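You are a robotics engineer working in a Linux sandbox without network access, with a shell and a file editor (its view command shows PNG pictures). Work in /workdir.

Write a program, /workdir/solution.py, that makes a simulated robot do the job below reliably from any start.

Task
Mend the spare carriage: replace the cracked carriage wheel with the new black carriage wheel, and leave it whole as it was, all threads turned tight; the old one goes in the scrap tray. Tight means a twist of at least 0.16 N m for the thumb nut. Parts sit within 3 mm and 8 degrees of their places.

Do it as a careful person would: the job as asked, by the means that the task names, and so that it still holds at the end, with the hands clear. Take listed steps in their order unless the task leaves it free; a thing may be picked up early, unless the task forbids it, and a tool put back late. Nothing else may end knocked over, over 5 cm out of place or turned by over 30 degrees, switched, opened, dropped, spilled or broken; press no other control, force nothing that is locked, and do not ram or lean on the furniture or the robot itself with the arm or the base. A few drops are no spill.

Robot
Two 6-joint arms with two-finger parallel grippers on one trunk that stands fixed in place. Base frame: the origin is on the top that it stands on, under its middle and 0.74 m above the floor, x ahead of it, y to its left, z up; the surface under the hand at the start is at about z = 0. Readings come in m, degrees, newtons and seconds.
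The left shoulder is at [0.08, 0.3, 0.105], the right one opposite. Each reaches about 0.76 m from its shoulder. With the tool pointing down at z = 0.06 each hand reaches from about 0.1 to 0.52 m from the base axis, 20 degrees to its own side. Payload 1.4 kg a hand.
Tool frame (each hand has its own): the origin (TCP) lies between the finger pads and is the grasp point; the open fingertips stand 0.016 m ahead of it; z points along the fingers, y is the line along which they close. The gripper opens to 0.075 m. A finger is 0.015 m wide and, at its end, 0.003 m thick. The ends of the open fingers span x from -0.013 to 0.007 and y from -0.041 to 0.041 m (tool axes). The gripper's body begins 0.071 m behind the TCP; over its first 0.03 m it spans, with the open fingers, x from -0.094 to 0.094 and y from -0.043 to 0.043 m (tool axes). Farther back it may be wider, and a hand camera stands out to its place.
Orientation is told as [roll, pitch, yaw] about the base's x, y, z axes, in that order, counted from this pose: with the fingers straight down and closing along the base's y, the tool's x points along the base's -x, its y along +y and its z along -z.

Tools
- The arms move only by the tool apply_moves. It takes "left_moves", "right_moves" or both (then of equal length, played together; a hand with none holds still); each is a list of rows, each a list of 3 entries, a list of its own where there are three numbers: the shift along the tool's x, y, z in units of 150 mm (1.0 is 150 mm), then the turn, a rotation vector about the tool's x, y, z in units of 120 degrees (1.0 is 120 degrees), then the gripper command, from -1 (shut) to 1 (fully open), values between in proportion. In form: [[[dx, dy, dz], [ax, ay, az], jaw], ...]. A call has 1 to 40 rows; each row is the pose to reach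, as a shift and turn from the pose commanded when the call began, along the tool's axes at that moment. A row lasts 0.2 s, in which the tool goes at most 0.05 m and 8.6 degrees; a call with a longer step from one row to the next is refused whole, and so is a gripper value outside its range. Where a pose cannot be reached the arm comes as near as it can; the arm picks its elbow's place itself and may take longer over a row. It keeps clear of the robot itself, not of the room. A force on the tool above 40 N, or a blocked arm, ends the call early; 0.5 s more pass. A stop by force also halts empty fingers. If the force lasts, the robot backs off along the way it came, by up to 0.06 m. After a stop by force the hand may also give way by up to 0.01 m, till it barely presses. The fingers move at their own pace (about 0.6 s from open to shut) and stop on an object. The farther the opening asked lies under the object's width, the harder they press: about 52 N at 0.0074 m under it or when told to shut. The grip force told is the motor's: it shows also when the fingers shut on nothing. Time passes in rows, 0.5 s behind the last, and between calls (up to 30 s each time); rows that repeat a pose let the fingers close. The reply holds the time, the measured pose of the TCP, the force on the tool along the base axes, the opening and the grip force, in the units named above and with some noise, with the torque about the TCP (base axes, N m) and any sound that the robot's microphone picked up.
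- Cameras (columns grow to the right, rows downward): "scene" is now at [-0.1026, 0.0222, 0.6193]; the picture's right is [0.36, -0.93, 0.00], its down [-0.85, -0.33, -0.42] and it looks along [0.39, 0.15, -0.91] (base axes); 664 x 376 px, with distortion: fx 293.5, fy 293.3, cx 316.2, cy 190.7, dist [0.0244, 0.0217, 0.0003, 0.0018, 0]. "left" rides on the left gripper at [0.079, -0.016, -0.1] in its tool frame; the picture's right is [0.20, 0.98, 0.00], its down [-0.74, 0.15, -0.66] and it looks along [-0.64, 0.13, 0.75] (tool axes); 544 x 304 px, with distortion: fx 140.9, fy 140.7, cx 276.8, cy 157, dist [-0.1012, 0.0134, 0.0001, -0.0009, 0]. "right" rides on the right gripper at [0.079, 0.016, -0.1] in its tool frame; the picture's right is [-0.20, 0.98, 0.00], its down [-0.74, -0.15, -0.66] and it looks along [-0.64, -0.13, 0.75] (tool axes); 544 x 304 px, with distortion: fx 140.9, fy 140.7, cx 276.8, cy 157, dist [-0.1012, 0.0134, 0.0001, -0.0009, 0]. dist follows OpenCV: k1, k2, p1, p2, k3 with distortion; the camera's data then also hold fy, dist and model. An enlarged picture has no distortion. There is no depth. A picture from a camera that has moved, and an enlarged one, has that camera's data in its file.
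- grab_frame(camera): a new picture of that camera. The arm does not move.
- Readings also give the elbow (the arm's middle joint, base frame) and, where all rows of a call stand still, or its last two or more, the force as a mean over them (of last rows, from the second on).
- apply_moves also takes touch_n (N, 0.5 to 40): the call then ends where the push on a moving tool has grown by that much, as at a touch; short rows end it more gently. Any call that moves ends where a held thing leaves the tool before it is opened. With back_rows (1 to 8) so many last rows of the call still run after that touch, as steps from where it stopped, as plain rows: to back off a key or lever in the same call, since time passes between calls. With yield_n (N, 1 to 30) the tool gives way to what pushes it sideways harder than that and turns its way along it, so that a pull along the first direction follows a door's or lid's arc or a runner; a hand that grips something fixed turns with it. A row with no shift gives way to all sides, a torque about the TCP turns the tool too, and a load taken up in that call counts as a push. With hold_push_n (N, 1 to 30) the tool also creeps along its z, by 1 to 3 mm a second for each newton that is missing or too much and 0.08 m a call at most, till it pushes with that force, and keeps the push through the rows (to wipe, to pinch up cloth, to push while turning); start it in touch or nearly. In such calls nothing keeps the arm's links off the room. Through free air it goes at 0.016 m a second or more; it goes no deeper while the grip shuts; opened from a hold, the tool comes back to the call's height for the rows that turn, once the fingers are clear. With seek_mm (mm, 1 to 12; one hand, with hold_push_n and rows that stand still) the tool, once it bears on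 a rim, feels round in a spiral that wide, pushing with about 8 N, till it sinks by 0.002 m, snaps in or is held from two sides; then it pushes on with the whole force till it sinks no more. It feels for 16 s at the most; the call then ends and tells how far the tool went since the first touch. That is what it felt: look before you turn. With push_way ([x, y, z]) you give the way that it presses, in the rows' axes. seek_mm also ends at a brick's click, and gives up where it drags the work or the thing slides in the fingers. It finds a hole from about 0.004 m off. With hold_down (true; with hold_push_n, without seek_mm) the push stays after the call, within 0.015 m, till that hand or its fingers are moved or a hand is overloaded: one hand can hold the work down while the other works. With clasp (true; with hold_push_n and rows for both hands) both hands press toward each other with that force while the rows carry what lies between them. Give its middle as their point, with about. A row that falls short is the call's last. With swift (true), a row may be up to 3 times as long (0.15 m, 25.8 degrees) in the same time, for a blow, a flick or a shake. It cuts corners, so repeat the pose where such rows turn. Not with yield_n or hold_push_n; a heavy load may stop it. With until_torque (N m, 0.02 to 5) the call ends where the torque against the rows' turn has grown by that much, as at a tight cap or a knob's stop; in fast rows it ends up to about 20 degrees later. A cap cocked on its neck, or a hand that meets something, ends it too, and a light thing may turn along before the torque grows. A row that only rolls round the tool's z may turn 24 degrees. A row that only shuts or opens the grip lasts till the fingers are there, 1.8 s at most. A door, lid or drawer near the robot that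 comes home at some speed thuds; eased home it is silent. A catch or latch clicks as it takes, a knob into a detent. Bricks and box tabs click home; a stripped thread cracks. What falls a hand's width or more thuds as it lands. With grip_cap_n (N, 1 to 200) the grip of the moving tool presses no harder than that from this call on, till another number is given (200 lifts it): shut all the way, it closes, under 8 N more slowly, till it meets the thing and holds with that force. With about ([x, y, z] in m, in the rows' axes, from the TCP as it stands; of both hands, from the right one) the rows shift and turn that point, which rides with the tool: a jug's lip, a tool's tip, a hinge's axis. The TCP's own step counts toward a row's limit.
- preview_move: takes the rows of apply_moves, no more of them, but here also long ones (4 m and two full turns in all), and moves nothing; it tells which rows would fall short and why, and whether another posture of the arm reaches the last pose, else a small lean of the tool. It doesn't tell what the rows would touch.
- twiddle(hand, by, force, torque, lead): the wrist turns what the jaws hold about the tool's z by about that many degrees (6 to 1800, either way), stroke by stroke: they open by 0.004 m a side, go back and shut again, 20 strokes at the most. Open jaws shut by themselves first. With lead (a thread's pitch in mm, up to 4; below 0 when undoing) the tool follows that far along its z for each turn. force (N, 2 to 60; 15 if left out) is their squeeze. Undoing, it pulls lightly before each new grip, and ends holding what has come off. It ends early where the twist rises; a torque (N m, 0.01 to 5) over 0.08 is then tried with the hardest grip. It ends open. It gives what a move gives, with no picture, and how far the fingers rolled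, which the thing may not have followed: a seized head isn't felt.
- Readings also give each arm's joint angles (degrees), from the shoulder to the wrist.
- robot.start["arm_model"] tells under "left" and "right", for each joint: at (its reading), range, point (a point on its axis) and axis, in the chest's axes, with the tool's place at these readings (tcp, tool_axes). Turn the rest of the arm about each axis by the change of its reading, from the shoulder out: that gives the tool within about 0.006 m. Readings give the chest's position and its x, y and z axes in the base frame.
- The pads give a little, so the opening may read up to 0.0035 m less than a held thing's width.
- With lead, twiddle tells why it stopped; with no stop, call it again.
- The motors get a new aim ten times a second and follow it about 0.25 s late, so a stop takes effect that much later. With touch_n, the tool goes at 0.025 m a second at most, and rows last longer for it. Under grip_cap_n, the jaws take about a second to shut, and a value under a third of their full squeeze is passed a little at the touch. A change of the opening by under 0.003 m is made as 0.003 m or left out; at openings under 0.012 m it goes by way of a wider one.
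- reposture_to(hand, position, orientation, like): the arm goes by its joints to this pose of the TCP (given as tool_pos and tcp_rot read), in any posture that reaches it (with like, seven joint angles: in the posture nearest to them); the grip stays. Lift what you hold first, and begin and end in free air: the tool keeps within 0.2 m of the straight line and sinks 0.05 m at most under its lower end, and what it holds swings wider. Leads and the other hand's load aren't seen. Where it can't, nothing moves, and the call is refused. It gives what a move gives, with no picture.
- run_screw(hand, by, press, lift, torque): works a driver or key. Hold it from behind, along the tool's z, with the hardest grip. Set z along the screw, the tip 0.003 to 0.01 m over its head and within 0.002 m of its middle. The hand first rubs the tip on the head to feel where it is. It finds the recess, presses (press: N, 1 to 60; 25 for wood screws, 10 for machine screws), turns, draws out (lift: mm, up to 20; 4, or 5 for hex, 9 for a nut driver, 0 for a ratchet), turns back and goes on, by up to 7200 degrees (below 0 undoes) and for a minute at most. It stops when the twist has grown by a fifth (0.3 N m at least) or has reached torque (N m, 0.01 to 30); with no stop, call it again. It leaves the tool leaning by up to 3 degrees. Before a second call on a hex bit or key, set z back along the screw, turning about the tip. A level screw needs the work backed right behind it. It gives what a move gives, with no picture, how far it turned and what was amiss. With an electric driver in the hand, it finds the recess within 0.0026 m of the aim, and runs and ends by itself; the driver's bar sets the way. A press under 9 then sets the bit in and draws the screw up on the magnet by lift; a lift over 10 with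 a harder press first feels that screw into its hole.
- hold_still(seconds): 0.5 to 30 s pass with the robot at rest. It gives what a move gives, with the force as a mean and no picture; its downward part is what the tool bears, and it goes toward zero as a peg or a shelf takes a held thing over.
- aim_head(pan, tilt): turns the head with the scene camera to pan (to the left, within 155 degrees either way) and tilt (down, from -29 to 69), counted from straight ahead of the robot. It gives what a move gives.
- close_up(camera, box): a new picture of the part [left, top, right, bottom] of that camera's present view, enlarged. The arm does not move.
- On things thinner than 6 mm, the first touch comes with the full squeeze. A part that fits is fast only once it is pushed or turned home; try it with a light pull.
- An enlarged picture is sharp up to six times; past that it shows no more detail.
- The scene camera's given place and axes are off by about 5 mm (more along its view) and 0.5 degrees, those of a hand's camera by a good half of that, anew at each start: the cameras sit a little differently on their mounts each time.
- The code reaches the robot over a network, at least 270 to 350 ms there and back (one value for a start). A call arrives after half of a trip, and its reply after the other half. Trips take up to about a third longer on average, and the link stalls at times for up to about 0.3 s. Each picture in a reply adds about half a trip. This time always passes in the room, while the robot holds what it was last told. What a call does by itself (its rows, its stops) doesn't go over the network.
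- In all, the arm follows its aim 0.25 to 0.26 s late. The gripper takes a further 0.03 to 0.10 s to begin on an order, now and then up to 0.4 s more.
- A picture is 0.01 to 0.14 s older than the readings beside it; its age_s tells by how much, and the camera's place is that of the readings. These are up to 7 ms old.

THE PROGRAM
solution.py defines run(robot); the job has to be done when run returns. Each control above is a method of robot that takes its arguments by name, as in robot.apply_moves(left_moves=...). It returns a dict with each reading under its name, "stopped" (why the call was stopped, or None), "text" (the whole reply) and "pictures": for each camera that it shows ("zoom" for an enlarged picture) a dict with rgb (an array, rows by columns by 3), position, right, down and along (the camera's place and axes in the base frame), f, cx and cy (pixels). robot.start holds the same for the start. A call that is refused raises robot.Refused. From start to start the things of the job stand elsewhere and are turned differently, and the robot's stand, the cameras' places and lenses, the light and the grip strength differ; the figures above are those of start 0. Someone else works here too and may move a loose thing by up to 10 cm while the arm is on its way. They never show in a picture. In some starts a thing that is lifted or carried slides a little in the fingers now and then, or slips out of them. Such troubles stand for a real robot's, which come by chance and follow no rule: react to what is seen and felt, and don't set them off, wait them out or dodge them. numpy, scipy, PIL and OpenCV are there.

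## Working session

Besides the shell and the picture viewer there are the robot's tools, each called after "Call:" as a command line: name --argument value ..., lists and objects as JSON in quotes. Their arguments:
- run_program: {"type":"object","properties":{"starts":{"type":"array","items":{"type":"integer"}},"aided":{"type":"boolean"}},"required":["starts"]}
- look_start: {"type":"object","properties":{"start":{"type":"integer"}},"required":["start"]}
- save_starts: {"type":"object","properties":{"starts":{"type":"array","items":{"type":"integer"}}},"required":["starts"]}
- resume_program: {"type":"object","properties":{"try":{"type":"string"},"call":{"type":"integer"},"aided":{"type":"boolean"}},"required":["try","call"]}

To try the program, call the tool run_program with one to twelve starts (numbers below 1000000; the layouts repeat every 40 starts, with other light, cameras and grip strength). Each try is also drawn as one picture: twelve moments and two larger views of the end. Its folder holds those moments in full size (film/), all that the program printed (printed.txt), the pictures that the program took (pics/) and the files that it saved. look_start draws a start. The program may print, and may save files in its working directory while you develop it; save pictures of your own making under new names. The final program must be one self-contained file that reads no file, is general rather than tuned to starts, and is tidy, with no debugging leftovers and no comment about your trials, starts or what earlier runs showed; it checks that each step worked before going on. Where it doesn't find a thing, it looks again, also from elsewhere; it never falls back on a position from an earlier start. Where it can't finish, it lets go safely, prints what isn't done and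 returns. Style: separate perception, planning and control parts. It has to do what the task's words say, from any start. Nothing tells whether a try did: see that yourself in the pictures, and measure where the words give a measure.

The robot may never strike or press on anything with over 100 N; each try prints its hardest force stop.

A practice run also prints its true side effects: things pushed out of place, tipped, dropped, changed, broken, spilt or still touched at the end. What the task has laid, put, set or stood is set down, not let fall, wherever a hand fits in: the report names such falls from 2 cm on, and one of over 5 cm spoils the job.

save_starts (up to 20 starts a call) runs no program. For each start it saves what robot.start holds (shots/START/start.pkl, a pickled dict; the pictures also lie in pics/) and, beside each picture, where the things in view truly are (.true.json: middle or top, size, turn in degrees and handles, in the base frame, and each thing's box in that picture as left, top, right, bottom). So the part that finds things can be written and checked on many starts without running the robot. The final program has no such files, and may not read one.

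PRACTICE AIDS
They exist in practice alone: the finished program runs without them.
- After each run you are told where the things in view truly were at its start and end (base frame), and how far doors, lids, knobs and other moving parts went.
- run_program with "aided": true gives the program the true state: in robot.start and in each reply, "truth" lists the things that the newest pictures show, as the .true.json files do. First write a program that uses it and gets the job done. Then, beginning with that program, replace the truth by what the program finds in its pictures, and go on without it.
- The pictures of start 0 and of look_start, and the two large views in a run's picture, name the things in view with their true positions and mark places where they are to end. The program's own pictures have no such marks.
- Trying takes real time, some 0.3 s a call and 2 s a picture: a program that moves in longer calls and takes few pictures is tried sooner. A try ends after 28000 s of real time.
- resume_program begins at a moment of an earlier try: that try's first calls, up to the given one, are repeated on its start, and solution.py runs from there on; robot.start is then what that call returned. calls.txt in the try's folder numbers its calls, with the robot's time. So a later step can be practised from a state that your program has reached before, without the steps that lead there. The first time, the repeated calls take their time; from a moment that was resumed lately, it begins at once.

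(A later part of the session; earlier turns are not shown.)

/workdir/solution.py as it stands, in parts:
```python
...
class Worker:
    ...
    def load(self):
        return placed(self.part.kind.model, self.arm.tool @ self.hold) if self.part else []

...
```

```bash
cd /workdir && cat src/i_job.py src/g_arm.py
```

```text
# ======================================================================
# The job
# ======================================================================

class Job:
    """Takes the carriage apart, swaps the wheel and builds it up again."""

    ATTEMPTS = 6
    PANS, TILTS = (0, 30, -30), (58, 68, 44)

    def __init__(self, robot):
        self.robot, self.bench = robot, Bench()
        left, right = Arm(robot, "left"), Arm(robot, "right")
        self.workers = [Worker(self.bench, left, right), Worker(self.bench, right, left)]
        self.overviews, self.reserved = [], []

    # ---- looking round

    def overview(self, pan, tilt):
        self.robot.aim_head(pan=pan, tilt=tilt)
        picture = Picture(self.robot.grab_frame(camera="scene")["pictures"]["scene"])
        body = [entry for worker in self.workers for entry in worker.arm.chain.body(worker.arm.joints)]
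        self.overviews = self.overviews[-5:] + [Overview(picture, picture.pose, body)]
        return self.overviews[-1]

    def viewpoints(self):
        """Overviews with the arms raised, then with the head lower and higher, then with each arm swung aside."""
        for worker in self.workers:
            worker.rest()
        for tilt in self.TILTS:
            yield from (self.overview(pan, tilt) for pan in self.PANS)
        for worker in self.workers:
            side = np.sign(worker.arm.chain.foot[1])
            worker.travel(worker.arm.tool_at(worker.arm.chain.aloft(-70.0 * side)))
            yield self.overview(45 * side, self.TILTS[0])
            worker.rest()

    def spot_things(self, view, parts):
        """Look for the carriage and for lost parts in the newest overview; True once all are found."""
        bench = self.bench
        if bench.carriage is None:
            found = view.find(self.robot, CARRIAGE_KIND, [])
            if found is None:
                return False
            bench.set_carriage(found[1], palest_post(found[0]))
        for part in parts:
            if part.place == "lost":
                found = view.find(self.robot, part.kind, bench.things(), None if part.pose is None else part.pose[:3, 3])
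                if found is not None:
                    part.place, part.pose = "table", found[1]
        return all(part.place != "lost" for part in parts)

    def map_room(self):
        self.bench.room = Room(self.overviews, self.bench.things())

    def survey(self):
        """Find the carriage, the tray and the new wheel, and map the room round them."""
        bench = self.bench
        wanted = [bench.tray, bench.new_wheel]
        for pan in self.PANS:
            self.spot_things(self.overview(pan, self.TILTS[0]), wanted)
        self.map_room()
        for worker in self.workers:
            worker.arm.calibrate()
        for count, view in enumerate(self.viewpoints(), 1):
            if self.spot_things(view, wanted) and count >= len(self.PANS):
                break
        else:
            raise Trouble("the carriage, the scrap tray or the new wheel is not found")
        self.map_room()
        self.workers.sort(key=lambda worker: np.linalg.norm(bench.carriage[:2, 3] - worker.arm.chain.foot))

    def reserve_room(self):
        """Keep the small parts off the best place for the bulky top plate."""
        transfer = self.plan_transfer(self.bench.top_plate, "table", self.workers[0], self.workers[0])
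        self.reserved = [] if transfer is None else placed(TOP_PLATE, transfer.end)

    def search(self, part):
        if part.place == "lost" and not any(self.spot_things(view, [part]) for view in self.viewpoints()):
            raise Trouble(f"the {part.kind.name} is not found")

    # ---- steps; each can be taken up again from wherever it broke off

    def engage(self, worker):
        for other in self.workers:
            if other is not worker:
                other.rest()
        worker.arm.calibrate()
        return worker

    def plan_transfer(self, part, place, worker, taker):
        bench, planner = self.bench, worker.planner(part)
        if place == "carriage":
            ends = planner.ways_to_hold(bench.carriage @ part.seat)
            costs = np.zeros(len(ends))
        elif place == "tray":
            ends, costs = planner.places_in_tray()
        else:
            ends, costs = planner.places_on_table(taker.arm, bench.shunned + (self.reserved if part.kind.round else []))
        if not ends:
            return None
        if worker.part is part:
            return planner.delivery(inverse(worker.hold), ends, costs, place == "carriage")
        return planner.transfer(planner.ways_to_hold(bench.pose_of(part)), ends, costs, place == "carriage")

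    def bring(self, part, place, taker=None):
        """Move a part to its seat on the carriage, into the tray, or to a free place on the table."""
        self.search(part)
        if place == "tray":
            self.search(self.bench.tray)
        taker, plans = taker or self.workers[0], []
        for worker in [worker for worker in self.workers if worker.part is part] or self.workers:
            transfer = self.plan_transfer(part, place, worker, taker)
            if transfer is not None:
                plans.append((transfer.cost + 3.0 * len(plans), worker, transfer))
                if transfer.cost < 3.0:
                    break
        if not plans:
            raise Trouble(f"no arm can bring the {part.kind.name} to the {place}")
        _, worker, transfer = min(plans, key=lambda plan: plan[0])
        if worker.part is not part:
            self.engage(worker).take(part, transfer)
        if place == "carriage":
            worker.fit_on(transfer.end)
        else:
            worker.set_down(transfer.end, place)

    def turner(self, nut):
        """A worker that can turn a nut, and its strokes."""
        for worker in self.workers:
            strokes = worker.planner(nut).strokes()
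            if strokes is not None:
                return self.engage(worker), strokes
        raise Trouble("no arm can turn the thumb nut")

    def remove(self, part):
        if part.kind is NUT_KIND and part.place == "carriage":
            worker, strokes = self.turner(part)
            worker.unscrew(part, strokes)
        self.search(part)
        if part.place != "table":
            self.bring(part, "table")

    def scrap(self, part):
        self.bring(part, "tray")

    def install(self, part):
        if part.place != "carriage":
            self.bring(part, "carriage")
        if part.kind is NUT_KIND:
            worker, strokes = self.turner(part)
            worker.screw_down(part, strokes)

    def steps(self):
        bench = self.bench
        stack = [bench.spacer, bench.top_plate]
        return ([(self.remove, part) for part in bench.nuts + stack[::-1]] + [(self.scrap, bench.cracked_wheel)]
                + [(self.install, part) for part in [bench.new_wheel] + stack + bench.nuts])

    def recover(self):
        """After trouble: note what has left the fingers, and get the hands clear."""
        for worker in self.workers:
            worker.recover()

    def run(self):
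        self.survey()
        self.reserve_room()
        for step, part in self.steps():
            for attempt in range(self.ATTEMPTS):
                try:
                    step(part)
                    break
                except (Trouble, self.robot.Refused) as trouble:
                    self.note(trouble)
                    self.recover()
            else:
                raise Trouble(f"could not {step.__name__} the {part.kind.name}")
        for worker in self.workers:
            worker.rest()

    def note(self, trouble):
        print("Trying again:", trouble)


def run(robot):
    job = Job(robot)
    try:
        job.run()
    except Trouble as trouble:
        print("Not done:", trouble)


# ======================================================================
# Control: one arm
# ======================================================================

class Trouble(Exception):
    """A step did not work."""


class Drift:
    """Learns how far the tool truly lies from where it is read.

    A Gaussian process: offsets of the joints, the tool and the base, a part that
    varies smoothly with the posture, and a part that fades as the joints move on.
    """

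    JOINT_OFFSETS = np.array([1.0, 1.5, 1.5, 2.0, 2.0, 4.0])
    BY_POSTURE = np.diag(spread(1.2 * MM, 0.2) ** 2)
    FADING = np.diag(spread(0.6 * MM, 0.1) ** 2)
    POSTURE_SPAN = np.array([30.0, 25.0, 35.0, 35.0, 30.0, 80.0])
    MEMORY = 90

    def __init__(self, chain):
        self.chain, self.records, self.travel = chain, [], 0.0

    def causes(self, joints):
        """What each of the steady offsets does to the tool's pose."""
        pose, slopes = self.chain.pose_and_slopes(joints)
        tool = np.zeros_like(slopes)
        tool[..., :3, :3] = tool[..., 3:, 3:] = pose[..., :3, :3]
        base = np.zeros_like(slopes[..., :3]) + np.eye(6)[:, :3] * 6 * MM
        return np.concatenate([slopes * self.JOINT_OFFSETS, tool * spread(2 * MM, 0.7), base], -1)

    def nearness(self, joints):
        return np.exp(-0.5 * (((self.joints - joints[..., None, :]) / self.POSTURE_SPAN) ** 2).sum(-1))

    def freshness(self, travel):
        return np.exp(-np.abs(self.travels - np.asarray(travel)[..., None]) / 25.0)

    def add(self, joints, error, covariance):
        self.records = self.records[1 - self.MEMORY:] + [(joints, self.travel, error, covariance)]
        self.joints, self.travels, errors, covariances = (np.array(column) for column in zip(*self.records))
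        causes = np.vstack(self.causes(self.joints))
        matrix = (causes @ causes.T + np.kron(self.nearness(self.joints), self.BY_POSTURE)
                  + np.kron(self.freshness(self.travels), self.FADING)
                  + linalg.block_diag(*(covariances + np.diag(spread(0.1 * MM, 0.05) ** 2))))
        weights = np.linalg.solve(matrix, errors.ravel())
        self.offsets, self.weights = causes.T @ weights, weights.reshape(-1, 6)

    def error(self, joints):
        if not self.records:
            return np.zeros(np.shape(joints))
        return (self.causes(joints) @ self.offsets + self.nearness(joints) @ self.weights @ self.BY_POSTURE
                + self.freshness(self.travel) @ self.weights @ self.FADING)


class Arm:
    """Moves one arm in true poses, making up for its joints' friction and its readings' drift."""

    FULL_OPENING, SHUT = 0.075, 0.0
    ROW_SHIFT, ROW_TURN, CALL_ROWS = 0.046, 8.3, 40
    JOINT_PACES = np.array([0.35, 0.3, 0.4, 0.5, 0.8, 1.0])

    def __init__(self, robot, side):
        self.robot, self.side, self.chain = robot, side, Chain(robot.start, side)
        self.drift, self.joints = Drift(self.chain), self.chain.rest
        self.take_reading(robot.start)
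        self.aim, self.jaw, self.in_step = self.read, 1.0, False
        self.play, self.sag = np.zeros(6), np.zeros(6)
        self.wide = Picture(robot.start["pictures"][side])
        self.mount, self.calibrated = inverse(self.read) @ self.wide.pose, False
        self.rest = self.chain.aloft(bearing(self.read[:2, 3] - self.chain.foot))

    # ---- state

    def take_reading(self, reply):
        def value(name):
            return reply[self.side + "_" + name]

        self.stopped = reply.get("stopped")
        self.read = frame(Rotation.from_euler("xyz", value("tcp_rot"), degrees=True).as_matrix() @ FINGERS_DOWN,
                          value("tool_pos"))
        self.angles = [float(angle) for angle in value("joint angles")]
        joints = self.chain.joints_for(self.read, np.array(self.angles)[self.chain.moving])[0]
        self.drift.travel += np.abs(joints - self.joints).sum()
        self.joints, self.opening, self.twist = joints, value("opening"), value("torque")[2]

    @property
    def tool(self):
        """The true pose of the tool, as far as it is known."""
        return corrected(self.read, self.drift.error(self.joints))

    @property
    def camera(self):
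        return self.tool @ self.mount

    def tool_at(self, joints):
        return corrected(self.chain.pose(joints), self.drift.error(joints))

    def joints_for(self, tool, seed=None, **options):
        """The joint readings that bring the tool truly to a pose, and how far they fall short."""
        joints, short = self.chain.joints_for(tool, seed, **options)
        for _ in range(2 if self.drift.records else 0):
            joints, short = self.chain.joints_for(corrected(tool, -self.drift.error(joints)), joints, **options)
        return joints, short

    def postures_for(self, tools):
        """Postures for a series of poses, each reached from the one before."""
        postures = [self.joints]
        for first in range(0, len(tools), 4):
            postures += list(self.joints_for(np.array(tools[first:first + 4]), postures[-1])[0])
        return postures[1:]

    def lag(self, joints):
        """How far each joint trails its command; it grows with the weight that the joint bears."""
        reach = np.linalg.norm(self.chain.pose(joints)[:2, 3] - self.chain.foot)
        shoulder, elbow = (np.interp(reach, (0.2, 0.33, 0.43, 0.55), lags)
                           for lags in ((0.7, 0.97, 1.22, 1.6), (0.75, 0.8, 1.05, 1.1)))
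        return np.array([0.38, shoulder, elbow, 0.75, 0.6, 0.7])

    # ---- commands: lists of joint postures, one a row

    def lead(self, postures):
        """Commands that take the joints through postures, each ahead of its joint by the joint's lag."""
        commands, last, lag = [], self.joints, self.lag(postures[-1])
        for joints in postures:
            self.play = np.clip(self.play + 8.0 * (joints - last), -lag, lag)
            commands.append(joints + self.play)
            last = joints
        return commands

    def paced(self, postures, pace):
        """The way through postures in rows in which the wrist turns by 'pace' at most, the heavy joints by less."""
        way = np.array([self.joints, *postures])
        times = np.r_[0.0, np.cumsum((np.abs(np.diff(way, axis=0)) / (pace * self.JOINT_PACES)).max(1))]
        rows = np.linspace(0.0, times[-1], int(times[-1]) + 2)[1:]
        return np.array([np.interp(rows, times, angles) for angles in way.T]).T

    def tremor(self, end, rows, first=None):
        """Commands that shake off the joints' friction with a fading tremor at a posture, or on the way to it."""
        first = end if first is None else first
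        sizes = np.linspace(2.8, 0.7, rows) * (-1) ** np.arange(rows)
        sizes[0] /= 2
        shares = np.minimum(1.0, np.arange(1, rows + 1) / (0.6 * rows))
        swing, self.play = self.lag(end) * (1, 1, -1, -1, 1, 1), np.zeros(6)
        return [first + share * (end - first) + size * swing for share, size in zip(shares, sizes)] + [end]

    def send(self, commands, opening=None, **options):
        """Set the fingers, then play the commands. False if the robot stopped early."""
        if len(commands) and not self.in_step:
            if opening is not None:
                self.send([], opening)
            self.get_in_step()
        poses, last, pace = [], self.aim, 3 if options.get("swift") else 1
        if opening is not None:
            self.jaw = float(np.clip(2 * opening / self.FULL_OPENING - 1, -1, 1))
            poses.append(last)
        for pose in self.chain.pose(np.array(commands) + self.sag) if len(commands) else ():
            distance, angle = gap(last, pose)
            parts = int(max(distance / self.ROW_SHIFT, angle / self.ROW_TURN) / pace) + 1
            poses += [between(last, pose, k / parts) for k in range(1, parts + 1)]
            last = pose
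        for first in range(0, len(poses), self.CALL_ROWS):
            batch = poses[first:first + self.CALL_ROWS]
            twists = [to_twist(inverse(self.aim) @ pose).round(7) for pose in batch]
            moves = [[(twist[:3] / 0.15).tolist(), (np.degrees(twist[3:]) / 120).tolist(), self.jaw] for twist in twists]
            reply = self.robot.apply_moves(**{self.side + "_moves": moves}, **options)
            self.take_reading(reply)
            self.aim = batch[-1]
            if self.stopped or "out of reach" in reply["text"]:
                self.aim, self.play, self.in_step = self.read, np.zeros(6), False
                return not self.stopped and first + self.CALL_ROWS >= len(poses)
        return True

    def get_in_step(self):
        """Give the arm an absolute command where it stands, so that later relative ones are exact."""
        aim = self.read
        angles = Rotation.from_matrix(aim[:3, :3] @ FINGERS_DOWN).as_euler("xyz", degrees=True)
        try:
            self.take_reading(self.robot.reposture_to(hand=self.side, position=aim[:3, 3].tolist(),
                                                      orientation=angles.tolist(), like=self.angles))
        except self.robot.Refused:
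            return
        self.aim, self.in_step = aim, not self.stopped

    # ---- moves

    def move(self, commands, opening=None, **options):
        """A move that is meant to run to its end."""
        if not self.send(commands, opening, **options):
            raise Trouble(self.stopped or "a pose is out of reach")

    def line(self, tool, pace=6 * MM, start=None):
        """Postures along a straight line; 'pace' is the way of one row."""
        start = self.tool if start is None else start
        distance, angle = gap(start, tool)
        rows = int(max(distance / pace, angle / 6.0)) + 1
        return self.postures_for([between(start, tool, k / rows) for k in range(1, rows + 1)])

    def glide(self, tool, pace=6 * MM, start=None, opening=None):
        self.move(self.lead(self.line(tool, pace, start)), opening)

    def settle(self, tool, rows=12):
        """In free air, go to a pose and come to rest there; learns how the joints hang back."""
        postures = self.line(tool)
        self.move(self.lead(postures) + self.tremor(postures[-1], rows))
        miss = postures[-1] - self.joints
        if np.abs(miss).max() > 2.0:
            self.in_step = False
        else:
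            self.sag = np.clip(self.sag + 0.35 * np.clip(miss, -0.6, 0.6), -1.5, 1.5)

    def press(self, tool, start, rows=20):
        """Tremble on the way to a pose that may lie beyond what the hand touches."""
        first, end = self.postures_for([start, tool])
        self.move(self.tremor(end, rows, first))

    # ---- the hand camera

    def close_up(self, points, margin=10):
        """An enlarged picture round points given in the camera's frame."""
        points = points[points[:, 2] > 0.25 * np.linalg.norm(points, axis=1)]
        if not len(points):
            raise Trouble("the thing to look at is out of the hand camera's view")
        return close_up(self.robot, self.side, self.wide, points, margin)

    def calibrate(self):
        """Find how the camera sits on the hand from the fingertips' outlines."""
        if not self.calibrated:
            guess = inverse(self.mount)
            tips = np.array([(0.0, side * self.opening / 2, z) for side in (1, -1) for z in (-10 * MM, FINGERTIP)])
            fit = Fit(self.close_up(moved(guess, tips), 14), make_fingertips(self.opening), guess, spread(4 * MM, 0.3))
            if fit.solve(30, scales=(0.96, 1.0, 1.04)).share > 0.85:
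                self.mount, self.calibrated = inverse(fit.pose), True

    def learn_pose(self, fit, thing, doubt=np.zeros(6)):
        """Take in a fit of a thing whose pose is known up to a doubt: it tells where the tool truly is."""
        tool = thing @ inverse(fit.pose) @ inverse(self.mount)
        lever = moved(inverse(thing), tool[:3, 3])
        spreading = np.kron(np.eye(2), thing[:3, :3]) @ np.block(
            [[np.eye(3), np.cross(np.eye(3), lever).T], [np.zeros((3, 3)), np.eye(3)]])
        covariance = 2.0 * fit.covariance + np.diag(doubt ** 2)
        self.drift.add(self.joints, pose_error(tool, self.read), spreading @ covariance @ spreading.T)
```

```bash
cd /workdir && cat src/e_kin.py src/f_plan.py
```

```text
# ======================================================================
# Planning: the arm's chain
# ======================================================================

class Chain:
    """Kinematics of one arm over its six moving joints, in the base frame; takes stacks of postures too."""

    def __init__(self, start, side):
        model = start["arm_model"][side]
        chest = frame(np.array(start["chest axes"], float).T, start["chest position"])
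        self.moving = [i for i, (low, high) in enumerate(model["range"]) if high > low]
        self.rest = np.array(model["at"], float)[self.moving]
        self.low, self.high = np.array(model["range"], float)[self.moving].T
        self.points = moved(chest, model["point"])[self.moving]
        self.axes = unit(np.array(model["axis"])[self.moving] @ chest[:3, :3].T)
        axes = Rotation.from_matrix(np.array(model["tool_axes"]).T).as_matrix()
        self.tool = chest @ frame(axes, model["tcp"])
        self.foot = self.points[0, :2]

    def links(self, joints):
        """How each link has moved from the model's posture, and where its joint is."""
        turns = rotations(self.axes * np.radians(joints - self.rest)[..., None])
        links = np.zeros(turns.shape[:-2] + (4, 4))
        links[..., :3, :3], links[..., 3, 3] = turns, 1.0
        links[..., :3, 3] = self.points - (turns @ self.points[..., None])[..., 0]
        for k in range(1, len(self.axes)):
            links[..., k, :, :] = links[..., k - 1, :, :] @ links[..., k, :, :]
        return links, (links[..., :3, :3] @ self.points[..., None])[..., 0] + links[..., :3, 3]

    def pose(self, joints):
        return self.links(joints)[0][..., -1, :, :] @ self.tool

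    def pose_and_slopes(self, joints):
        """The tool's pose, and its shift (m) and turn (radians) for a degree of each joint."""
        links, points = self.links(joints)
        pose = links[..., -1, :, :] @ self.tool
        axes = (links[..., :3, :3] @ self.axes[..., None])[..., 0]
        slopes = np.concatenate([np.cross(axes, pose[..., None, :3, 3] - points), axes], -1)
        return pose, np.radians(np.swapaxes(slopes, -1, -2))

    def seed(self, target):
        """The model's posture, swung round toward a target."""
        joints = np.zeros(target.shape[:-2] + (1,)) + self.rest
        way = bearing(target[..., :2, 3] - self.foot) - bearing(self.tool[:2, 3] - self.foot)
        joints[..., 0] += wrapped(way) * np.sign(self.axes[0, 2])
        return joints

    def joints_for(self, target, seed=None, lever=0.1, margin=0.0):
        """The joints nearest to a pose, and how far that falls short (turns weighed by 'lever')."""
        low, high, scale = self.low + margin, self.high - margin, np.r_[1, 1, 1, lever, lever, lever]
        joints = np.clip(self.seed(target) if seed is None else np.zeros(target.shape[:-2] + (1,)) + seed, low, high)

        def step_for(slopes, miss):
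            across = np.swapaxes(slopes, -1, -2)
            return np.linalg.solve(across @ slopes + 1e-9 * np.eye(6), across @ miss[..., None])[..., 0]

        for _ in range(25):
            pose, slopes = self.pose_and_slopes(joints)
            miss, slopes = pose_error(target, pose) * scale, slopes * scale[:, None]
            step = step_for(slopes, miss)
            stuck = ((joints <= low) & (step < 0)) | ((joints >= high) & (step > 0))
            if stuck.any():
                step = step_for(slopes * ~stuck[..., None, :], miss)
            size = np.abs(step).max(-1, keepdims=True)
            if size.max() < 2e-3:
                break
            joints = np.clip(joints + step / np.maximum(1.0, size / 25.0), low, high)
        return joints, np.linalg.norm(miss, axis=-1)

    def aloft(self, swing):
        """A raised, drawn-in posture that leaves the table in view, swung round to a heading."""
        return self.joints_for(upright((*self.foot, 0.35), swing) @ shift(0.26) @ spin("y", -50) @ frame(FINGERS_DOWN))[0]

    def bones(self, joints):
        """The ends of the arm's links, from the table to the back of the hand."""
        links, points = self.links(joints)
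        back = (links[..., -1, :, :] @ self.tool @ shift(*BACK_OF_HAND))[..., None, :3, 3]
        return np.concatenate([points, back], -2)

    def body(self, joints):
        """A rough model of the whole arm."""
        ball = unit([p for p in itertools.product((-1, 0, 1), repeat=3) if any(p)])
        bones = self.bones(joints)
        balls = bones[:, None] + LINK_RADIUS * ball
        links = [Piece(np.vstack(ends)) for ends in zip(balls, balls[1:])] + [Piece(bones[2] + ELBOW_RADIUS * ball)]
        return model_of(*links) + placed(model_of(*HAND_BODY), self.pose(joints))


# ======================================================================
# Planning: grips, places and routes
# ======================================================================
# Far places are reached with the fingers leaning outward, about the line along
# which they close; the pads then still lie flat on an upright part.

LEANS = (0, 5, 10, 15, 20, 25, 30, 35, 40, -10, -20)
YAW_STEP = 15
YAWS = np.arange(-135, 136, YAW_STEP)
OVER_POSTS = POST_TOP + 14 * MM


def grip_on(kind, lean, turn=0.0):
    """The tool's pose in a part's frame."""
    angle = np.radians(lean)
    beyond = (kind.point[2] - kind.tip - 6 * MM * abs(np.sin(angle))) / np.cos(angle)
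    return upright(kind.point, turn) @ spin("y", -lean) @ frame(FINGERS_DOWN) @ shift(z=beyond - FINGERTIP)


def raised(pose, height):
    return shift(z=height) @ pose


def rise_for(pose, on_post):
    """How far a part is lifted straight up from a pose."""
    return max(OVER_POSTS - pose[2, 3], 0.024) if on_post else 0.04


def finger_points(opening):
    """Points on the fingers' outsides, from the tips up."""
    sections = ((16, -6, 6, 3), (3, -16, 8, 6), (-11, -27, 9, 8.5), (-35, -48, 10, 16), (-60, -70, 12, 25))
    return np.array([(x * MM, side * (opening / 2 + thick * MM), z * MM) for z, x0, x1, thick in sections
                     for x in np.linspace(x0, x1, 3) for side in (1, -1)])


def body_points():
    """Points on the hand's body and camera."""
    grids = [np.linspace(low, high, np.ceil((high - low) / (0.025, 0.025, 0.06)).astype(int)[k] + 1)[:, k]
             for low, high in ((box.hull.min(0), box.hull.max(0)) for box in HAND_BODY[:2]) for k in range(3)]
    return np.array([point for box in (grids[:3], grids[3:]) for point in itertools.product(*box)])


BODY_POINTS = body_points()


class Boxes:
    """The pieces of a model as boxes, to keep clear of."""

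    def __init__(self, model):
        spans = [(piece.hull.min(0), piece.hull.max(0), at) for piece, at in model if len(piece.hull)]
        self.into = [inverse(at @ frame(pos=(low + high) / 2)) for low, high, at in spans]
        self.halves = [(high - low) / 2 for low, high, _ in spans]

    def clearance(self, points):
        least = np.full(points.shape[:-1], 1.0)
        for into, half in zip(self.into, self.halves):
            out = np.abs(moved(into, points)) - half
            least = np.minimum(least, np.linalg.norm(np.maximum(out, 0), axis=-1) + np.minimum(out.max(-1), 0))
        return least


def shortfall(clearance, wanted):
    """By what share the least clearance of each set of points falls short of the wanted one."""
    return np.maximum(0.0, 1.0 - clearance.min(-1) / wanted)


class Transfer:
    """How an arm is to move a part: its grip, and the part's poses at the start and at the end."""

    def __init__(self, cost, arm, grip, start, end):
        self.cost, self.arm, self.grip, self.start, self.end = cost, arm, grip, start, end


class Strokes:
    """How a nut is to be turned: with what lean, and between which headings (the first is the lower)."""

    def __init__(self, lean, low, high):
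        self.lean, self.low, self.high, self.middle = lean, low, high, (low + high) / 2
        self.grip = grip_on(NUT_KIND, lean)


class Planner:
    """Plans for one arm that handles a part (or none), while the other arm rests."""

    def __init__(self, bench, arm, other, part=None):
        self.bench, self.arm, self.part = bench, arm, part
        self.boxes = Boxes(bench.things(without=part, hollow=True) + TRUNK)
        bones, tool = other.chain.bones(other.rest), other.chain.pose(other.rest)
        self.other = spatial.cKDTree(np.vstack([np.linspace(a, b, 6) for a, b in zip(bones, bones[1:])]
                                               + [moved(tool, BODY_POINTS[::4]), tool[None, :3, 3]]))

    def outward(self, pose):
        return bearing(pose[:2, 3] - self.arm.chain.foot)

    def crowding(self, joints, points):
        """How near the arm comes to the room and to the other arm; 'points' are those of its hand."""
        wrist = self.arm.chain.bones(joints)[:, 3:]
        room = self.bench.room
        near_room = np.concatenate([room.clearance(points), room.clearance(wrist) - LINK_RADIUS], 1)
        near_arm = np.concatenate([self.other.query(points[:, ::3])[0], self.other.query(wrist)[0] - LINK_RADIUS], 1)
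        return 1.5 * shortfall(near_room, 0.03) + 20.0 * shortfall(near_arm - LINK_RADIUS, 0.03) ** 2

    def grip_costs(self, poses, grip, on_post):
        """The cost of holding the part with a grip at each pose and above it; infinite if that cannot be."""
        tools = np.array(poses) @ grip
        joints, short = self.arm.joints_for(tools, margin=3.0)
        above = self.arm.joints_for(raised(tools, rise_for(poses[0], on_post) - 8 * MM), joints, margin=1.0)[1]
        costs, good = np.full(len(tools), np.inf), (short < 0.3 * MM) & (above < 0.3 * MM)
        if good.any():
            tools, joints = tools[good], joints[good]
            body, fingers = moved(tools, BODY_POINTS), moved(tools, finger_points(self.part.kind.opening))
            near_body = np.minimum(self.boxes.clearance(body), body[..., 2])
            near_fingers = self.boxes.clearance(fingers[:, 12:] if on_post else fingers)
            costs[good] = (8.0 * shortfall(near_body, 0.02) ** 2 + 8.0 * shortfall(near_fingers, 0.01) ** 2
                           + self.crowding(joints, np.concatenate([body, fingers], 1)) + (joints[:, -1] / 90.0) ** 2
                           + np.where(np.minimum(near_body.min(1), near_fingers.min(1) + 3 * MM) < 3 * MM, np.inf, 0.0))
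        return costs

    def ways_to_hold(self, pose, yaws=YAWS):
        """A round part may be thought of as turned any way."""
        return [upright(pose[:3, 3], self.outward(pose) + yaw) for yaw in yaws] if self.part.kind.round else [pose]

    def transfer(self, starts, ends, extra_costs, to_post=False, leans=LEANS):
        """The best way from one of the start poses to one of the end poses, or None."""
        best, kind = None, self.part.kind
        for lean, turn in itertools.product(leans, (0,) if kind.round else (0, 180)):
            grip, cost = grip_on(kind, lean, turn), 0.3 * (lean / 10.0) ** 2
            if best is not None and cost > best.cost:
                continue
            taking = self.grip_costs(starts, grip, self.part.place == "carriage")
            if np.isfinite(taking).any():
                putting = self.grip_costs(ends, grip, to_post) + extra_costs
                cost += taking.min() + putting.min()
                if np.isfinite(cost) and (best is None or cost < best.cost):
                    best = Transfer(cost, self.arm, grip, starts[np.argmin(taking)], ends[np.argmin(putting)])
        return best

    def delivery(self, grip, ends, extra_costs, to_post):
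        """The best of the end poses for a part that is held already, or None."""
        costs = self.grip_costs(ends, grip, to_post) + extra_costs
        return Transfer(costs.min(), self.arm, grip, None, ends[np.argmin(costs)]) if np.isfinite(costs.min()) else None

    def strokes(self):
        """The best lean and span for turning the part, a nut, on its post, or None."""
        seat = self.bench.carriage @ self.part.seat
        poses, choices = self.ways_to_hold(seat), []
        for lean in LEANS[:6]:
            costs = self.grip_costs(poses, grip_on(NUT_KIND, lean), True)
            for steps in (3, 4, 6, 8, 10, 12):
                spans = np.lib.stride_tricks.sliding_window_view(costs, steps + 1)
                totals = 0.6 * spans.mean(1) + 0.4 * spans.max(1) + 0.3 * (lean / 10.0) ** 2 + 24.0 / steps
                choices += [(total, lean, k, k + steps) for k, total in enumerate(totals)]
        cost, lean, low, high = min(choices)
        return Strokes(lean, *(self.outward(seat) + YAWS[[low, high]])) if np.isfinite(cost) else None

    def places_in_tray(self):
        """Poses on the tray's floor, and their costs."""
        offsets = [(x * 22 * MM, y * 14 * MM) for x in (0, -1, 1) for y in (0, -1, 1)]
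        ways = [(way, 15.0 * np.hypot(*offset)) for offset in offsets
                for way in self.ways_to_hold(self.bench.tray.pose @ shift(*offset, TRAY_FLOOR), YAWS[5:-5:2])]
        return [pose for pose, _ in ways], np.array([cost for _, cost in ways])

    def places_on_table(self, taker, shunned):
        """Poses on bare table, handy for the arm that takes the part from there, and their costs."""
        kind, bench = self.part.kind, self.bench
        spots = bench.room.free_spots(0.6 * kind.radius + 0.012)
        costs = 3.0 * np.linalg.norm(spots - bench.carriage[:3, 3], axis=1)
        for arm in (self.arm, taker):
            reach = np.linalg.norm(spots[:, :2] - arm.chain.foot, axis=1)
            costs += (np.maximum(0.0, np.abs(reach - 0.29) - 0.05) / 0.08) ** 2
        spots, costs = spots[costs < 10.0], costs[costs < 10.0]
        turns = np.array((0, -45, 45) if kind.round else (0, -30, 30, -60, 60, -90, 90))
        poses = np.tile(np.eye(4), (len(spots), len(turns), 1, 1))
        poses[..., :3, :3] = rotations(np.radians(bearing(spots[:, :2] - taker.chain.foot)[:, None] + turns)[..., None] * UP)
        poses[..., :3, 3] = spots[:, None]
        points = moved(poses, kind.footprint)
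        keep_off = Boxes(bench.things(without=self.part) + TRUNK + shunned)
        room = np.minimum(keep_off.clearance(points), bench.room.elbow_room_at(points) + 0.01).min(-1)
        costs = costs[:, None] + (turns / 60.0) ** 2 + 4.0 * np.maximum(0.0, 1.0 - room / 0.06) ** 2
        costs[room < 0.02] = np.inf
        chosen = []
        for k in np.argsort(costs.min(1))[:np.isfinite(costs.min(1)).sum()]:
            if len(chosen) < 14 and (np.linalg.norm(spots[chosen] - spots[k], axis=1) > 0.035).all():
                chosen.append(k)
        usable = np.isfinite(costs[chosen])
        return list(poses[chosen][usable]), costs[chosen][usable]

    def route(self, goal, opening, load=()):
        """Postures that lead to a pose of the tool, clear of everything; 'load' are points in the tool's frame."""
        arm, points = self.arm, np.vstack([BODY_POINTS, finger_points(opening), np.reshape(load, (-1, 3))])
        ends = np.array([arm.joints, arm.joints_for(goal, lever=0.03)[0]])
        tools, routes = arm.tool_at(ends), []
        for height, pull in itertools.product((0.0, 0.11, 0.15, 0.2), (0.0, 0.06, 0.13)):
            corners, away = tools.copy(), tools[:, :2, 3] - arm.chain.foot
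            reach = np.linalg.norm(away, axis=1, keepdims=True)
            corners[:, :2, 3] -= unit(away) * np.clip(reach - max(0.2, reach.max() - 2 * pull), 0.0, 2 * pull)
            corners[:, 2, 3] = np.maximum(corners[:, 2, 3], height)
            stops = [ends[0], *arm.joints_for(corners, ends, lever=0.03, margin=1.0)[0], ends[1]]
            postures = np.vstack([np.linspace(a, b, self.rows_between(a, b) + 1)[1:] for a, b in zip(stops, stops[1:])]
                                 + [ends[1]])
            swept = moved(arm.tool_at(postures), points)
            near = np.minimum(self.boxes.clearance(swept), swept[..., 2])
            routes.append((0.05 * len(postures) + (6.0 * shortfall(near, 0.02) ** 2 + self.crowding(postures, swept)).sum(),
                           postures))
        return min(routes, key=lambda item: item[0])[1]

    def rows_between(self, a, b):
        distance, angle = gap(self.arm.chain.pose(a), self.arm.chain.pose(b))
        return int(np.ceil(max(distance / 0.02, angle / 7.0, np.abs(a - b).max() / 7.0) - 0.02))
```

```bash
cd /workdir && cat dev/slides.py; python3 dev/slides.py runs/016_start* runs/015_start87 2>&1 | tail -100; grep -n "TROUBLE" -B14 -A14 runs/016_start43/log.txt | cut -c1-170
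```

```text
import sys,re,numpy as np
for d in sys.argv[1:]:
    out=[]
    L=open(d+'/log.txt').read().split('\n')
    for a,b in zip(L,L[1:]):
        if ' hold [' in b and ' fit ' in a:
            m=re.search(r'fit (\w+) (\S+) \d+ d \[(.*?)\] \[(.*?)\]',a); v=np.array(m[3].split(),float); r=np.array(m[4].split(),float)
            if np.linalg.norm(v)>1.6 or np.linalg.norm(r)>2.5 or float(m[2])<0.7: out.append(f'{a.split()[0]}:{m[1]} {m[2]} {v} {r}')
    print(d,len(out),'; '.join(out)[:500])
runs/016_start102 1 227:topplate 0.92 [-1.5  0.1  1.4] [0.4 0.5 0.3]
runs/016_start110 0 
runs/016_start124 1 129:thumbnut 1.00 [ 2.   0.1 -0.6] [-0.2  0.3  0. ]
runs/016_start43 0 
runs/015_start87 0 
449- 412  914.4      turned False tool [311.1 -74.3 73.1 h135 t0.4] F [-0.8, -0.7, 0.1] T -0.25 o 26.9
450- 415  919.8      swung None tool [310.9 -72.4 74.7 h-49 t0.1] F [4.3, 3.3, 1.2] T -0.03 o 46.9
451- 416  919.8      fit carriage 0.96 213 d [ 0.1  0.4 -0.2] [ 0.1 -0.1 -0.1] sd [0.2 0.1 0.3] [0.3 0.4 0.1]
452- 417  919.8      fit thumbnut 0.90 56 d [-0.   0.  -0.1] [-0.  -0.3  0. ] sd [0.2 0.2 0.3] [0.6 0.7 0. ]
453- 417  919.8      lift 1.343 believed 1.4
454- 417  919.8      > tighten right thumb nut(carriage 1.2) S0/-48..132 0.08
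455- 421  928.2      tightened True tool [312.4 -72.8 73.9 h-52 t0.3] F [-4.7, -5.9, 0.1] T 0.83 o 27.1
456- 422  929.4  > install  thumb nut(table 7.5)
457- 422  929.4    > rest left
458- 422  929.4    > take right thumb nut(table 7.5) T(cost 0.7 lean 5 end [387.0 -23.2 53.0 h115 t0.0])
459- 422  929.4      > close_in right thumb nut(table 7.5) [-1.0 0.0 20.5 h180 t5.0] 10.61
460- 422  929.4        > travel right [331.1 -249.1 60.5 h-169 t5.0] 0.047
461- 422  929.4          > rise right 0.02147 0.005
462- 426  938.1        fit thumbnut 0.13 8 d [34.2  3.9  2.6] [-0.1  0.   0. ] sd [3.1 0.7 3.4] [1.5 1.5 0. ]
463: 426  938.1  !! TROUBLE the thumb nut is not where it was
464- 426  938.1  > recover right
465- 426  938.1  > recover left
466- 426  938.1  > install  thumb nut(lost 7.5)
467- 426  938.1    > rest right
468- 426  938.1      > travel right [306.7 -297.6 354.9 h178 t52.2] 0.075
469- 427  943.2    > rest left
470- 430  944.9    examine thumb nut [ 393. -243.    0.] 1.00 62 [392.8 -244.7 0.0 h0 t0.0]
471- 430  944.9    > rest left
472- 430  944.9    > take right thumb nut(table 7.5) T(cost 0.9 lean 5 end [387.0 -23.2 53.0 h115 t0.0])
473- 430  944.9      > close_in right thumb nut(table 7.5) [-1.0 0.0 20.5 h180 t5.0] -20.58
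474- 430  944.9        > travel right [391.9 -244.3 60.5 h159 t5.0] 0.047
475- 432  951.0        fit thumbnut 0.95 59 d [ 0.8 -1.4 -0.5] [-0.1  0.  -0. ] sd [0.5 0.3 0.7] [1.1 1.1 0. ]
476- 434  953.1        fit thumbnut 0.97 60 d [-0.4 -1.9 -0.3] [-0.7 -0.5  0. ] sd [0.3 0.2 0.4] [0.8 0.7 0. ]
477- 435  958.1        settled [-1.3  0.7 -1.8] [-0.1  0.5  0.1] sag [ 0.  -0.1 -0.5  0.1  0.   0.1]
```

```bash
cd /workdir && cat dev/trace.py; ls runs/016_start124 | head -30; sed -n 198,208p runs/016_start124/calls.txt | cut -c1-300; grep -n "^20[2-5]" runs/016_start124/sends.txt | cut -c1-400
```

```text
import pickle, time, traceback
np.set_printoptions(precision=1,suppress=True,linewidth=220)
_LOG=open('log.txt','w'); _S={'calls':0,'t':0.0,'pic':0,'depth':0,'truth':None,'F':{}}
def log(*a):
    print('%4d %6.1f'%(_S['calls'],_S['t']),'  '*_S['depth'],*[round(float(x),3) if isinstance(x,(float,np.floating)) else x for x in a],file=_LOG,flush=True)
class _Spy:
    def __init__(s,r): s.r=r; s.start=r.start; s.Refused=r.Refused
    def __getattr__(s,name):
        def call(**k):
            _S['calls']+=1
            r=getattr(s.r,name)(**k); _S['t']=r.get('time_s',_S['t'])
            if r.get('truth'): _S['truth']=r['truth']
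            for side in ('left','right'):
                if side+'_ft_force' in r: _S['F'][side]=r[side+'_ft_force']
            t=r.get('text',''); 
            if r.get('stopped'): log('!! STOP',name,r['stopped'])
            for l in t.split('\n'):
                if any(w in l.lower() for w in ('sound','heard','thud','crack','click','short')) and 'truth' not in l: log('!! TEXT',l[:200])
            return r
        return call
def _name(x):
    if isinstance(x,Part): return '%s(%s %.1f)'%(x.kind.name,x.place,x.lift*1e3)
    if isinstance(x,Kind): return x.name
    if isinstance(x,Strokes): return 'S%d/%.0f..%.0f'%(x.lean,x.low,x.high)
    if isinstance(x,Transfer): return 'T(cost %.1f lean %d end %s)'%(x.cost,round(np.degrees(np.arccos(-x.grip[2,2]))),_name(x.end))
    if isinstance(x,np.ndarray) and x.shape==(4,4): return '[%.1f %.1f %.1f h%.0f t%.1f]'%(*(x[:3,3]*1e3),heading(x),min(tilt(x),180-tilt(x)))
    if isinstance(x,(float,np.floating)): return '%.4g'%x
    if isinstance(x,(int,str,bool)) or x is None: return str(x)
    return ''
def _wrap(cls,name,after=None,enter=True):
    f=getattr(cls,name)
    def g(self,*a,**k):
        if enter: log('>',name,self.arm.side if hasattr(self,'arm') else '',*[n for n in map(_name,a) if n])
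        _S['depth']+=enter
        try: r=f(self,*a,**k)
        finally: _S['depth']-=enter
        if after: after(self,r,*a,**k)
        return r
    g.__name__=name; setattr(cls,name,g)
def _save(fit,tag):
    im=np.clip(fit.picture.rgb[:,:,::-1],0,255).astype(np.uint8).copy()
    cs,_=cv2.findContours(fit.covered,cv2.RETR_LIST,cv2.CHAIN_APPROX_SIMPLE); cv2.drawContours(im,cs,-1,(255,0,255),1)
    rows=fit.samples(fit.pose)
    if len(rows):
        px,n=fit.in_picture(rows,fit.pose); off,m=fit.nearest_edges(rows,px,n,2)
        for p,o,k in zip(px,off,m): cv2.circle(im,(int(p[0]*16),int(p[1]*16)),16,(0,255,0) if k>.3 and abs(o)<1.3 else (0,0,255),-1,cv2.LINE_AA,4)
    cv2.putText(im,'%d %s %.2f %d'%(_S['calls'],tag,fit.share,fit.count),(3,im.shape[0]-5),0,0.5,(0,255,255),1)
    cv2.imwrite('f%04d_%s.jpg'%(_S['calls'],tag),im)
_KINDS=(TRAY_KIND,TOP_PLATE_KIND,NUT_KIND,SPACER_KIND,NEW_WHEEL_KIND,CRACKED_WHEEL_KIND); _FITS=[]
def _fit(self,fit,model,pose,*a,**k):
    tag=next((k.name.replace(' ','') for k in _KINDS if k.model is model),'carriage')
    d=to_twist(inverse(fit.guess)@fit.pose); sd=np.sqrt(np.diag(fit.covariance))
    log('fit',tag,'%.2f'%fit.share,fit.count,'d',d[:3]*1e3,np.degrees(d[3:]),'sd',sd[:3]*1e3,np.degrees(sd[3:]))
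    if fit.share<0.75 or tag not in('carriage','thumbnut'): _save(fit,tag)
def _exam(self,r,robot,kind,spot,known):
    log('examine',kind.name,spot*1e3,'%.2f'%r[0].share,r[0].count,_name(r[1])); _save(r[0],'scene')
def _state(tag):
    def f(self,r,*a,**k):
        arm=self if isinstance(self,Arm) else self.arm
        log(tag,_name(r),'tool',_name(arm.tool),'F',_S['F'].get(arm.side),'T',arm.twist,'o %.1f'%(arm.opening*1e3))
    return f
def _settle(self,r,tool,*a,**k):
    e=pose_error(self.tool,tool); log('settled',e[:3]*1e3,np.degrees(e[3:]),'sag',self.sag)
def _hold(self,r): log('hold',_name(inverse(self.hold)),'part',_name(inverse(self.bench.carriage)@self.arm.tool@self.hold),'o %.1f'%(self.arm.opening*1e3),'F',_S['F'].get(self.arm.side))
def _room(self,r):
    R=self.bench.room; im=np.dstack([np.clip(R.elbow_room*2500,0,255),np.clip(R.distances[...,10]*1500,0,255),(R.distances[...,10]<0)*255]).astype(np.uint8)
    cv2.imwrite('room%04d.png'%_S['calls'],cv2.resize(im[::-1,::-1],None,fx=4,fy=4,interpolation=0))
def _survey(self,r):
    b=self.bench; log('carriage',_name(b.carriage),'cracked',b.cracked_wheel.seat[:2,3]*1e3,'tray',_name(b.tray.pose),'wheel',_name(b.new_wheel.pose))
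    pickle.dump((self.robot.start,b.carriage,b.tray.pose,b.new_wheel.pose,[(v.picture,v.body) for v in self.overviews]) if False else
                dict(carriage=b.carriage,tray=b.tray.pose,wheel=b.new_wheel.pose,dist=b.room.distances.astype(np.float16),elbow=b.room.elbow_room.astype(np.float16)),open('survey.pkl','wb'))
for n in ('take','set_down','fit_on','unscrew','screw_down','close_in','rest','recover','travel','rise'): _wrap(Worker,n)
_wrap(Worker,'tighten',_state('tightened')); _wrap(Worker,'turn',_state('turned'),False); _wrap(Worker,'swing_back',_state('swung'),False); _wrap(Worker,'pull_free',_state('pulled'),False); _wrap(Eye,'height_over_carriage',lambda s,r,p: log('height %.1f read %.1f'%(r*1e3,s.arm.read[2,3]*1e3)),False); _wrap(Worker,'release',_state('released'),False)
_wrap(Worker,'check_hold',_hold,False); _wrap(Arm,'settle',_settle,False); _wrap(Arm,'press',_state('pressed'),False)
_wrap(Arm,'calibrate',lambda s,r: s.calibrated or log('NOT CALIBRATED',s.side),False)
_wrap(Eye,'fit',_fit,False); _wrap(Eye,'lift_of',lambda s,r,n: log('lift',r*1e3,'believed',n.lift*1e3),False); _wrap(Overview,'examine',_exam,False)
for n in ('remove','scrap','install'): _wrap(Job,n)
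_wrap(Job,'survey',_survey); _wrap(Job,'map_room',_room,False); _wrap(Job,'note',lambda s,r,t: log('!! TROUBLE',str(t)),False)
_send=Arm.send; _D=open('sends.txt','w')
def _send2(self,commands,opening=None,**k):
    before=self.joints; r=_send(self,commands,opening,**k)
    if len(commands) and r:
        import sys
        print(_S['calls'],self.side,sys._getframe(2).f_code.co_name,int(self.jaw==-1),len(commands),*np.r_[before,commands[max(0,len(commands)-3)],commands[-1],self.play,self.sag,self.joints].round(3),file=_D,flush=True)
    return r
Arm.send=_send2
_run=run
def run(robot):
    t=time.process_time()
    try: _run(_Spy(robot))
    except Exception:
        log(traceback.format_exc()); raise
    log('END cpu',time.process_time()-t)
calls.txt
f0003_scene.jpg
f0004_scene.jpg
f0019_scene.jpg
f0199_topplate.jpg
f0213_scene.jpg
f0218_scene.jpg
f0221_scene.jpg
f0228_scene.jpg
f0234_scene.jpg
f0244_scene.jpg
f0251_scene.jpg
f0258_scene.jpg
f0264_scene.jpg
f0274_scene.jpg
f0281_scene.jpg
f0288_scene.jpg
f0294_scene.jpg
f0304_scene.jpg
f0311_scene.jpg
f0318_scene.jpg
f0324_scene.jpg
f0334_scene.jpg
f0341_scene.jpg
f0346_scene.jpg
f0349_scene.jpg
f0355_scene.jpg
film
film.png
log.txt
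198 458.8 s apply_moves
199 459.2 s close_up
200 459.8 s close_up
201 461.6 s apply_moves
202 462.0 s close_up
203 465.1 s apply_moves
204 466.2 s apply_moves
205 467.5 s apply_moves
206 468.9 s apply_moves
207 470.0 s reposture_to
208 474.1 s apply_moves
```

```bash
cd /workdir && cp -r src /tmp/src_016 && cp solution.py dev/solution_016.py && cd dev && cat sub.py build.sh && cat t6.py | head -60 && python3 - <<'EOF'
import json,glob
t=json.load(open(glob.glob('../shots/0/pics/*scene.true.json')[0] if glob.glob('../shots/0/pics/*scene.true.json') else glob.glob('../shots/0/**/*scene*.true.json',recursive=True)[0]))
print(json.dumps(t)[:1500])
EOF
ls ../runs/015_start62 | tail; ls ../runs/015_start62/film
```

```text
import os; os.chdir('/workdir')
def sub(path, old, new):
    s=open(path).read()
    assert s.count(old)==1, (path, old, s.count(old))
    open(path,'w').write(s.replace(old,new))
#!/bin/bash
# usage: build.sh [extra files]
cd /workdir; cat src/*.py "$@" > solution.py; python3 -m py_compile solution.py && rm -rf __pycache__
"""offline planner test on saved starts"""
from lib import *
class R: pass
def truth_bench(s):
    st=pickle.load(open(f'../shots/{s}/start.pkl','rb'))
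    T=[t for c in ('scene','left','right') for t in json.load(open(f'../shots/{s}/pics/000_{c}.true.json'))['things']]
    r=R(); r.start=st; job=Job(r); b=job.bench
    top=[t for t in T if t['name']=='top plate'][0]
    b.set_carriage(upright([*top['centre'][:2],0],top['yaw']+90)@shift(.002),0)
    w=[t for t in T if t['name'][0]=='b' and t['centre'][2]<.01]; tr=[t for t in T if t['name']=='scrap tray' and 'centre' in t]
    if w: b.new_wheel.place,b.new_wheel.pose='table',upright([*w[0]['centre'][:2],0])
    if tr: b.tray.place,b.tray.pose='table',upright([*tr[0]['centre'][:2],0],tr[0]['yaw']+(90 if tr[0]['size'][0]<tr[0]['size'][1] else 0))
    pic=Picture(st['pictures']['scene'])
    job.overviews=[Overview(pic,pic.pose,[e for w in job.workers for e in w.arm.chain.body(w.arm.joints)])]; job.map_room()
    job.workers.sort(key=lambda worker: np.linalg.norm(b.carriage[:2, 3] - worker.arm.chain.foot))
    return job
def lean_of(g): return round(float(np.degrees(np.arctan2(g[0,2],-g[2,2]))))
if __name__=='__main__':
  for s in map(int,sys.argv[1:]):
    job=truth_bench(s); b=job.bench; t0=time.time(); out=[]
    for step,part in job.steps():
        place={'remove':'table','scrap':'tray','install':'carriage'}[step.__name__]
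        txt=''
        if part.kind is NUT_KIND and place=='table':
            k=job.workers[0].planner(part).strokes(); txt='S-- ' if k is None else f'S{k.lean}/{k.high-k.low:.0f} '
        if part.place=='lost' or (place=='tray' and b.tray.place=='lost'): out.append('??'); part.place=place if place!='tray' else 'lost'; continue
        ts=[job.plan_transfer(part,place,w,job.workers[0]) for w in (job.workers if part.kind in (NEW_WHEEL_KIND,CRACKED_WHEEL_KIND) else job.workers[:1])]
        out.append(txt+'|'.join('--' if t is None else f'{lean_of(t.grip)}:{t.cost:.1f}' for t in ts))
        ts=[t for t in ts if t]
        part.place=place
        if ts: part.pose=ts[0].end
        elif place!='carriage': part.place='lost'
    print(s,job.workers[0].arm.side,f'{time.time()-t0:.0f}s',', '.join(out),flush=True)
{"time_s": 0.0, "things": [{"name": "wheel spacer", "centre": [0.32, -0.07, 0.014], "size": [0.016, 0.016, 0.012], "yaw": -90.0, "tilt": 0, "foot_top_z": [0.008, 0.02]}, {"name": "wheel spacer", "centre": [0.32, -0.07, 0.038], "size": [0.016, 0.016, 0.012], "yaw": -90.0, "tilt": 0, "foot_top_z": [0.032, 0.044]}, {"name": "black carriage wheel", "centre": [0.244, -0.195, 0.006], "size": [0.037, 0.037, 0.012], "yaw": 102.0, "tilt": 0, "foot_top_z": [0.0, 0.012], "box": [452, 197, 471, 213]}, {"name": "wheel spacer", "centre": [0.396, -0.018, 0.014], "size": [0.016, 0.016, 0.012], "yaw": -90.0, "tilt": 0, "foot_top_z": [0.008, 0.02]}, {"name": "wheel spacer", "centre": [0.396, -0.018, 0.038], "size": [0.016, 0.016, 0.012], "yaw": -90.0, "tilt": 0, "foot_top_z": [0.032, 0.044]}, {"name": "black carriage wheel", "centre": [0.396, -0.018, 0.026], "size": [0.037, 0.037, 0.012], "yaw": -90.0, "tilt": 0, "foot_top_z": [0.02, 0.032], "box": [396, 119, 410, 132]}, {"name": "black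 carriage wheel", "centre": [0.396, -0.122, 0.026], "size": [0.037, 0.037, 0.012], "yaw": -90.0, "tilt": 0, "foot_top_z": [0.02, 0.032], "box": [437, 135, 453, 145]}, {"name": "top plate", "centre": [0.358, -0.07, 0.058], "size": [0.134, 0.106, 0.028], "yaw": -90.0, "tilt": 0, "foot_top_z": [0.044, 0.072], "box": [398, 113, 457, 159]}, {"name": "thumb nut", "centre": [0.32, -0.07, 0.06], "size": [0.03, 0.03, 0.014], "yaw": -90.0, "tilt": 0, "foot_top_z": [0.053, 0.067], "box": [414, 141, 429, 155]}, {"name": "th
film
film.png
log.txt
pics
printed.txt
room0009.png
room0023.png
sends.txt
solution.py
survey.pkl
00_0s.png
01_10s.png
02_28s.png
03_38s.png
04_58s.png
05_78s.png
06_106s.png
07_126s.png
08_151s.png
09_182s.png
10_218s.png
11_251s.png
```

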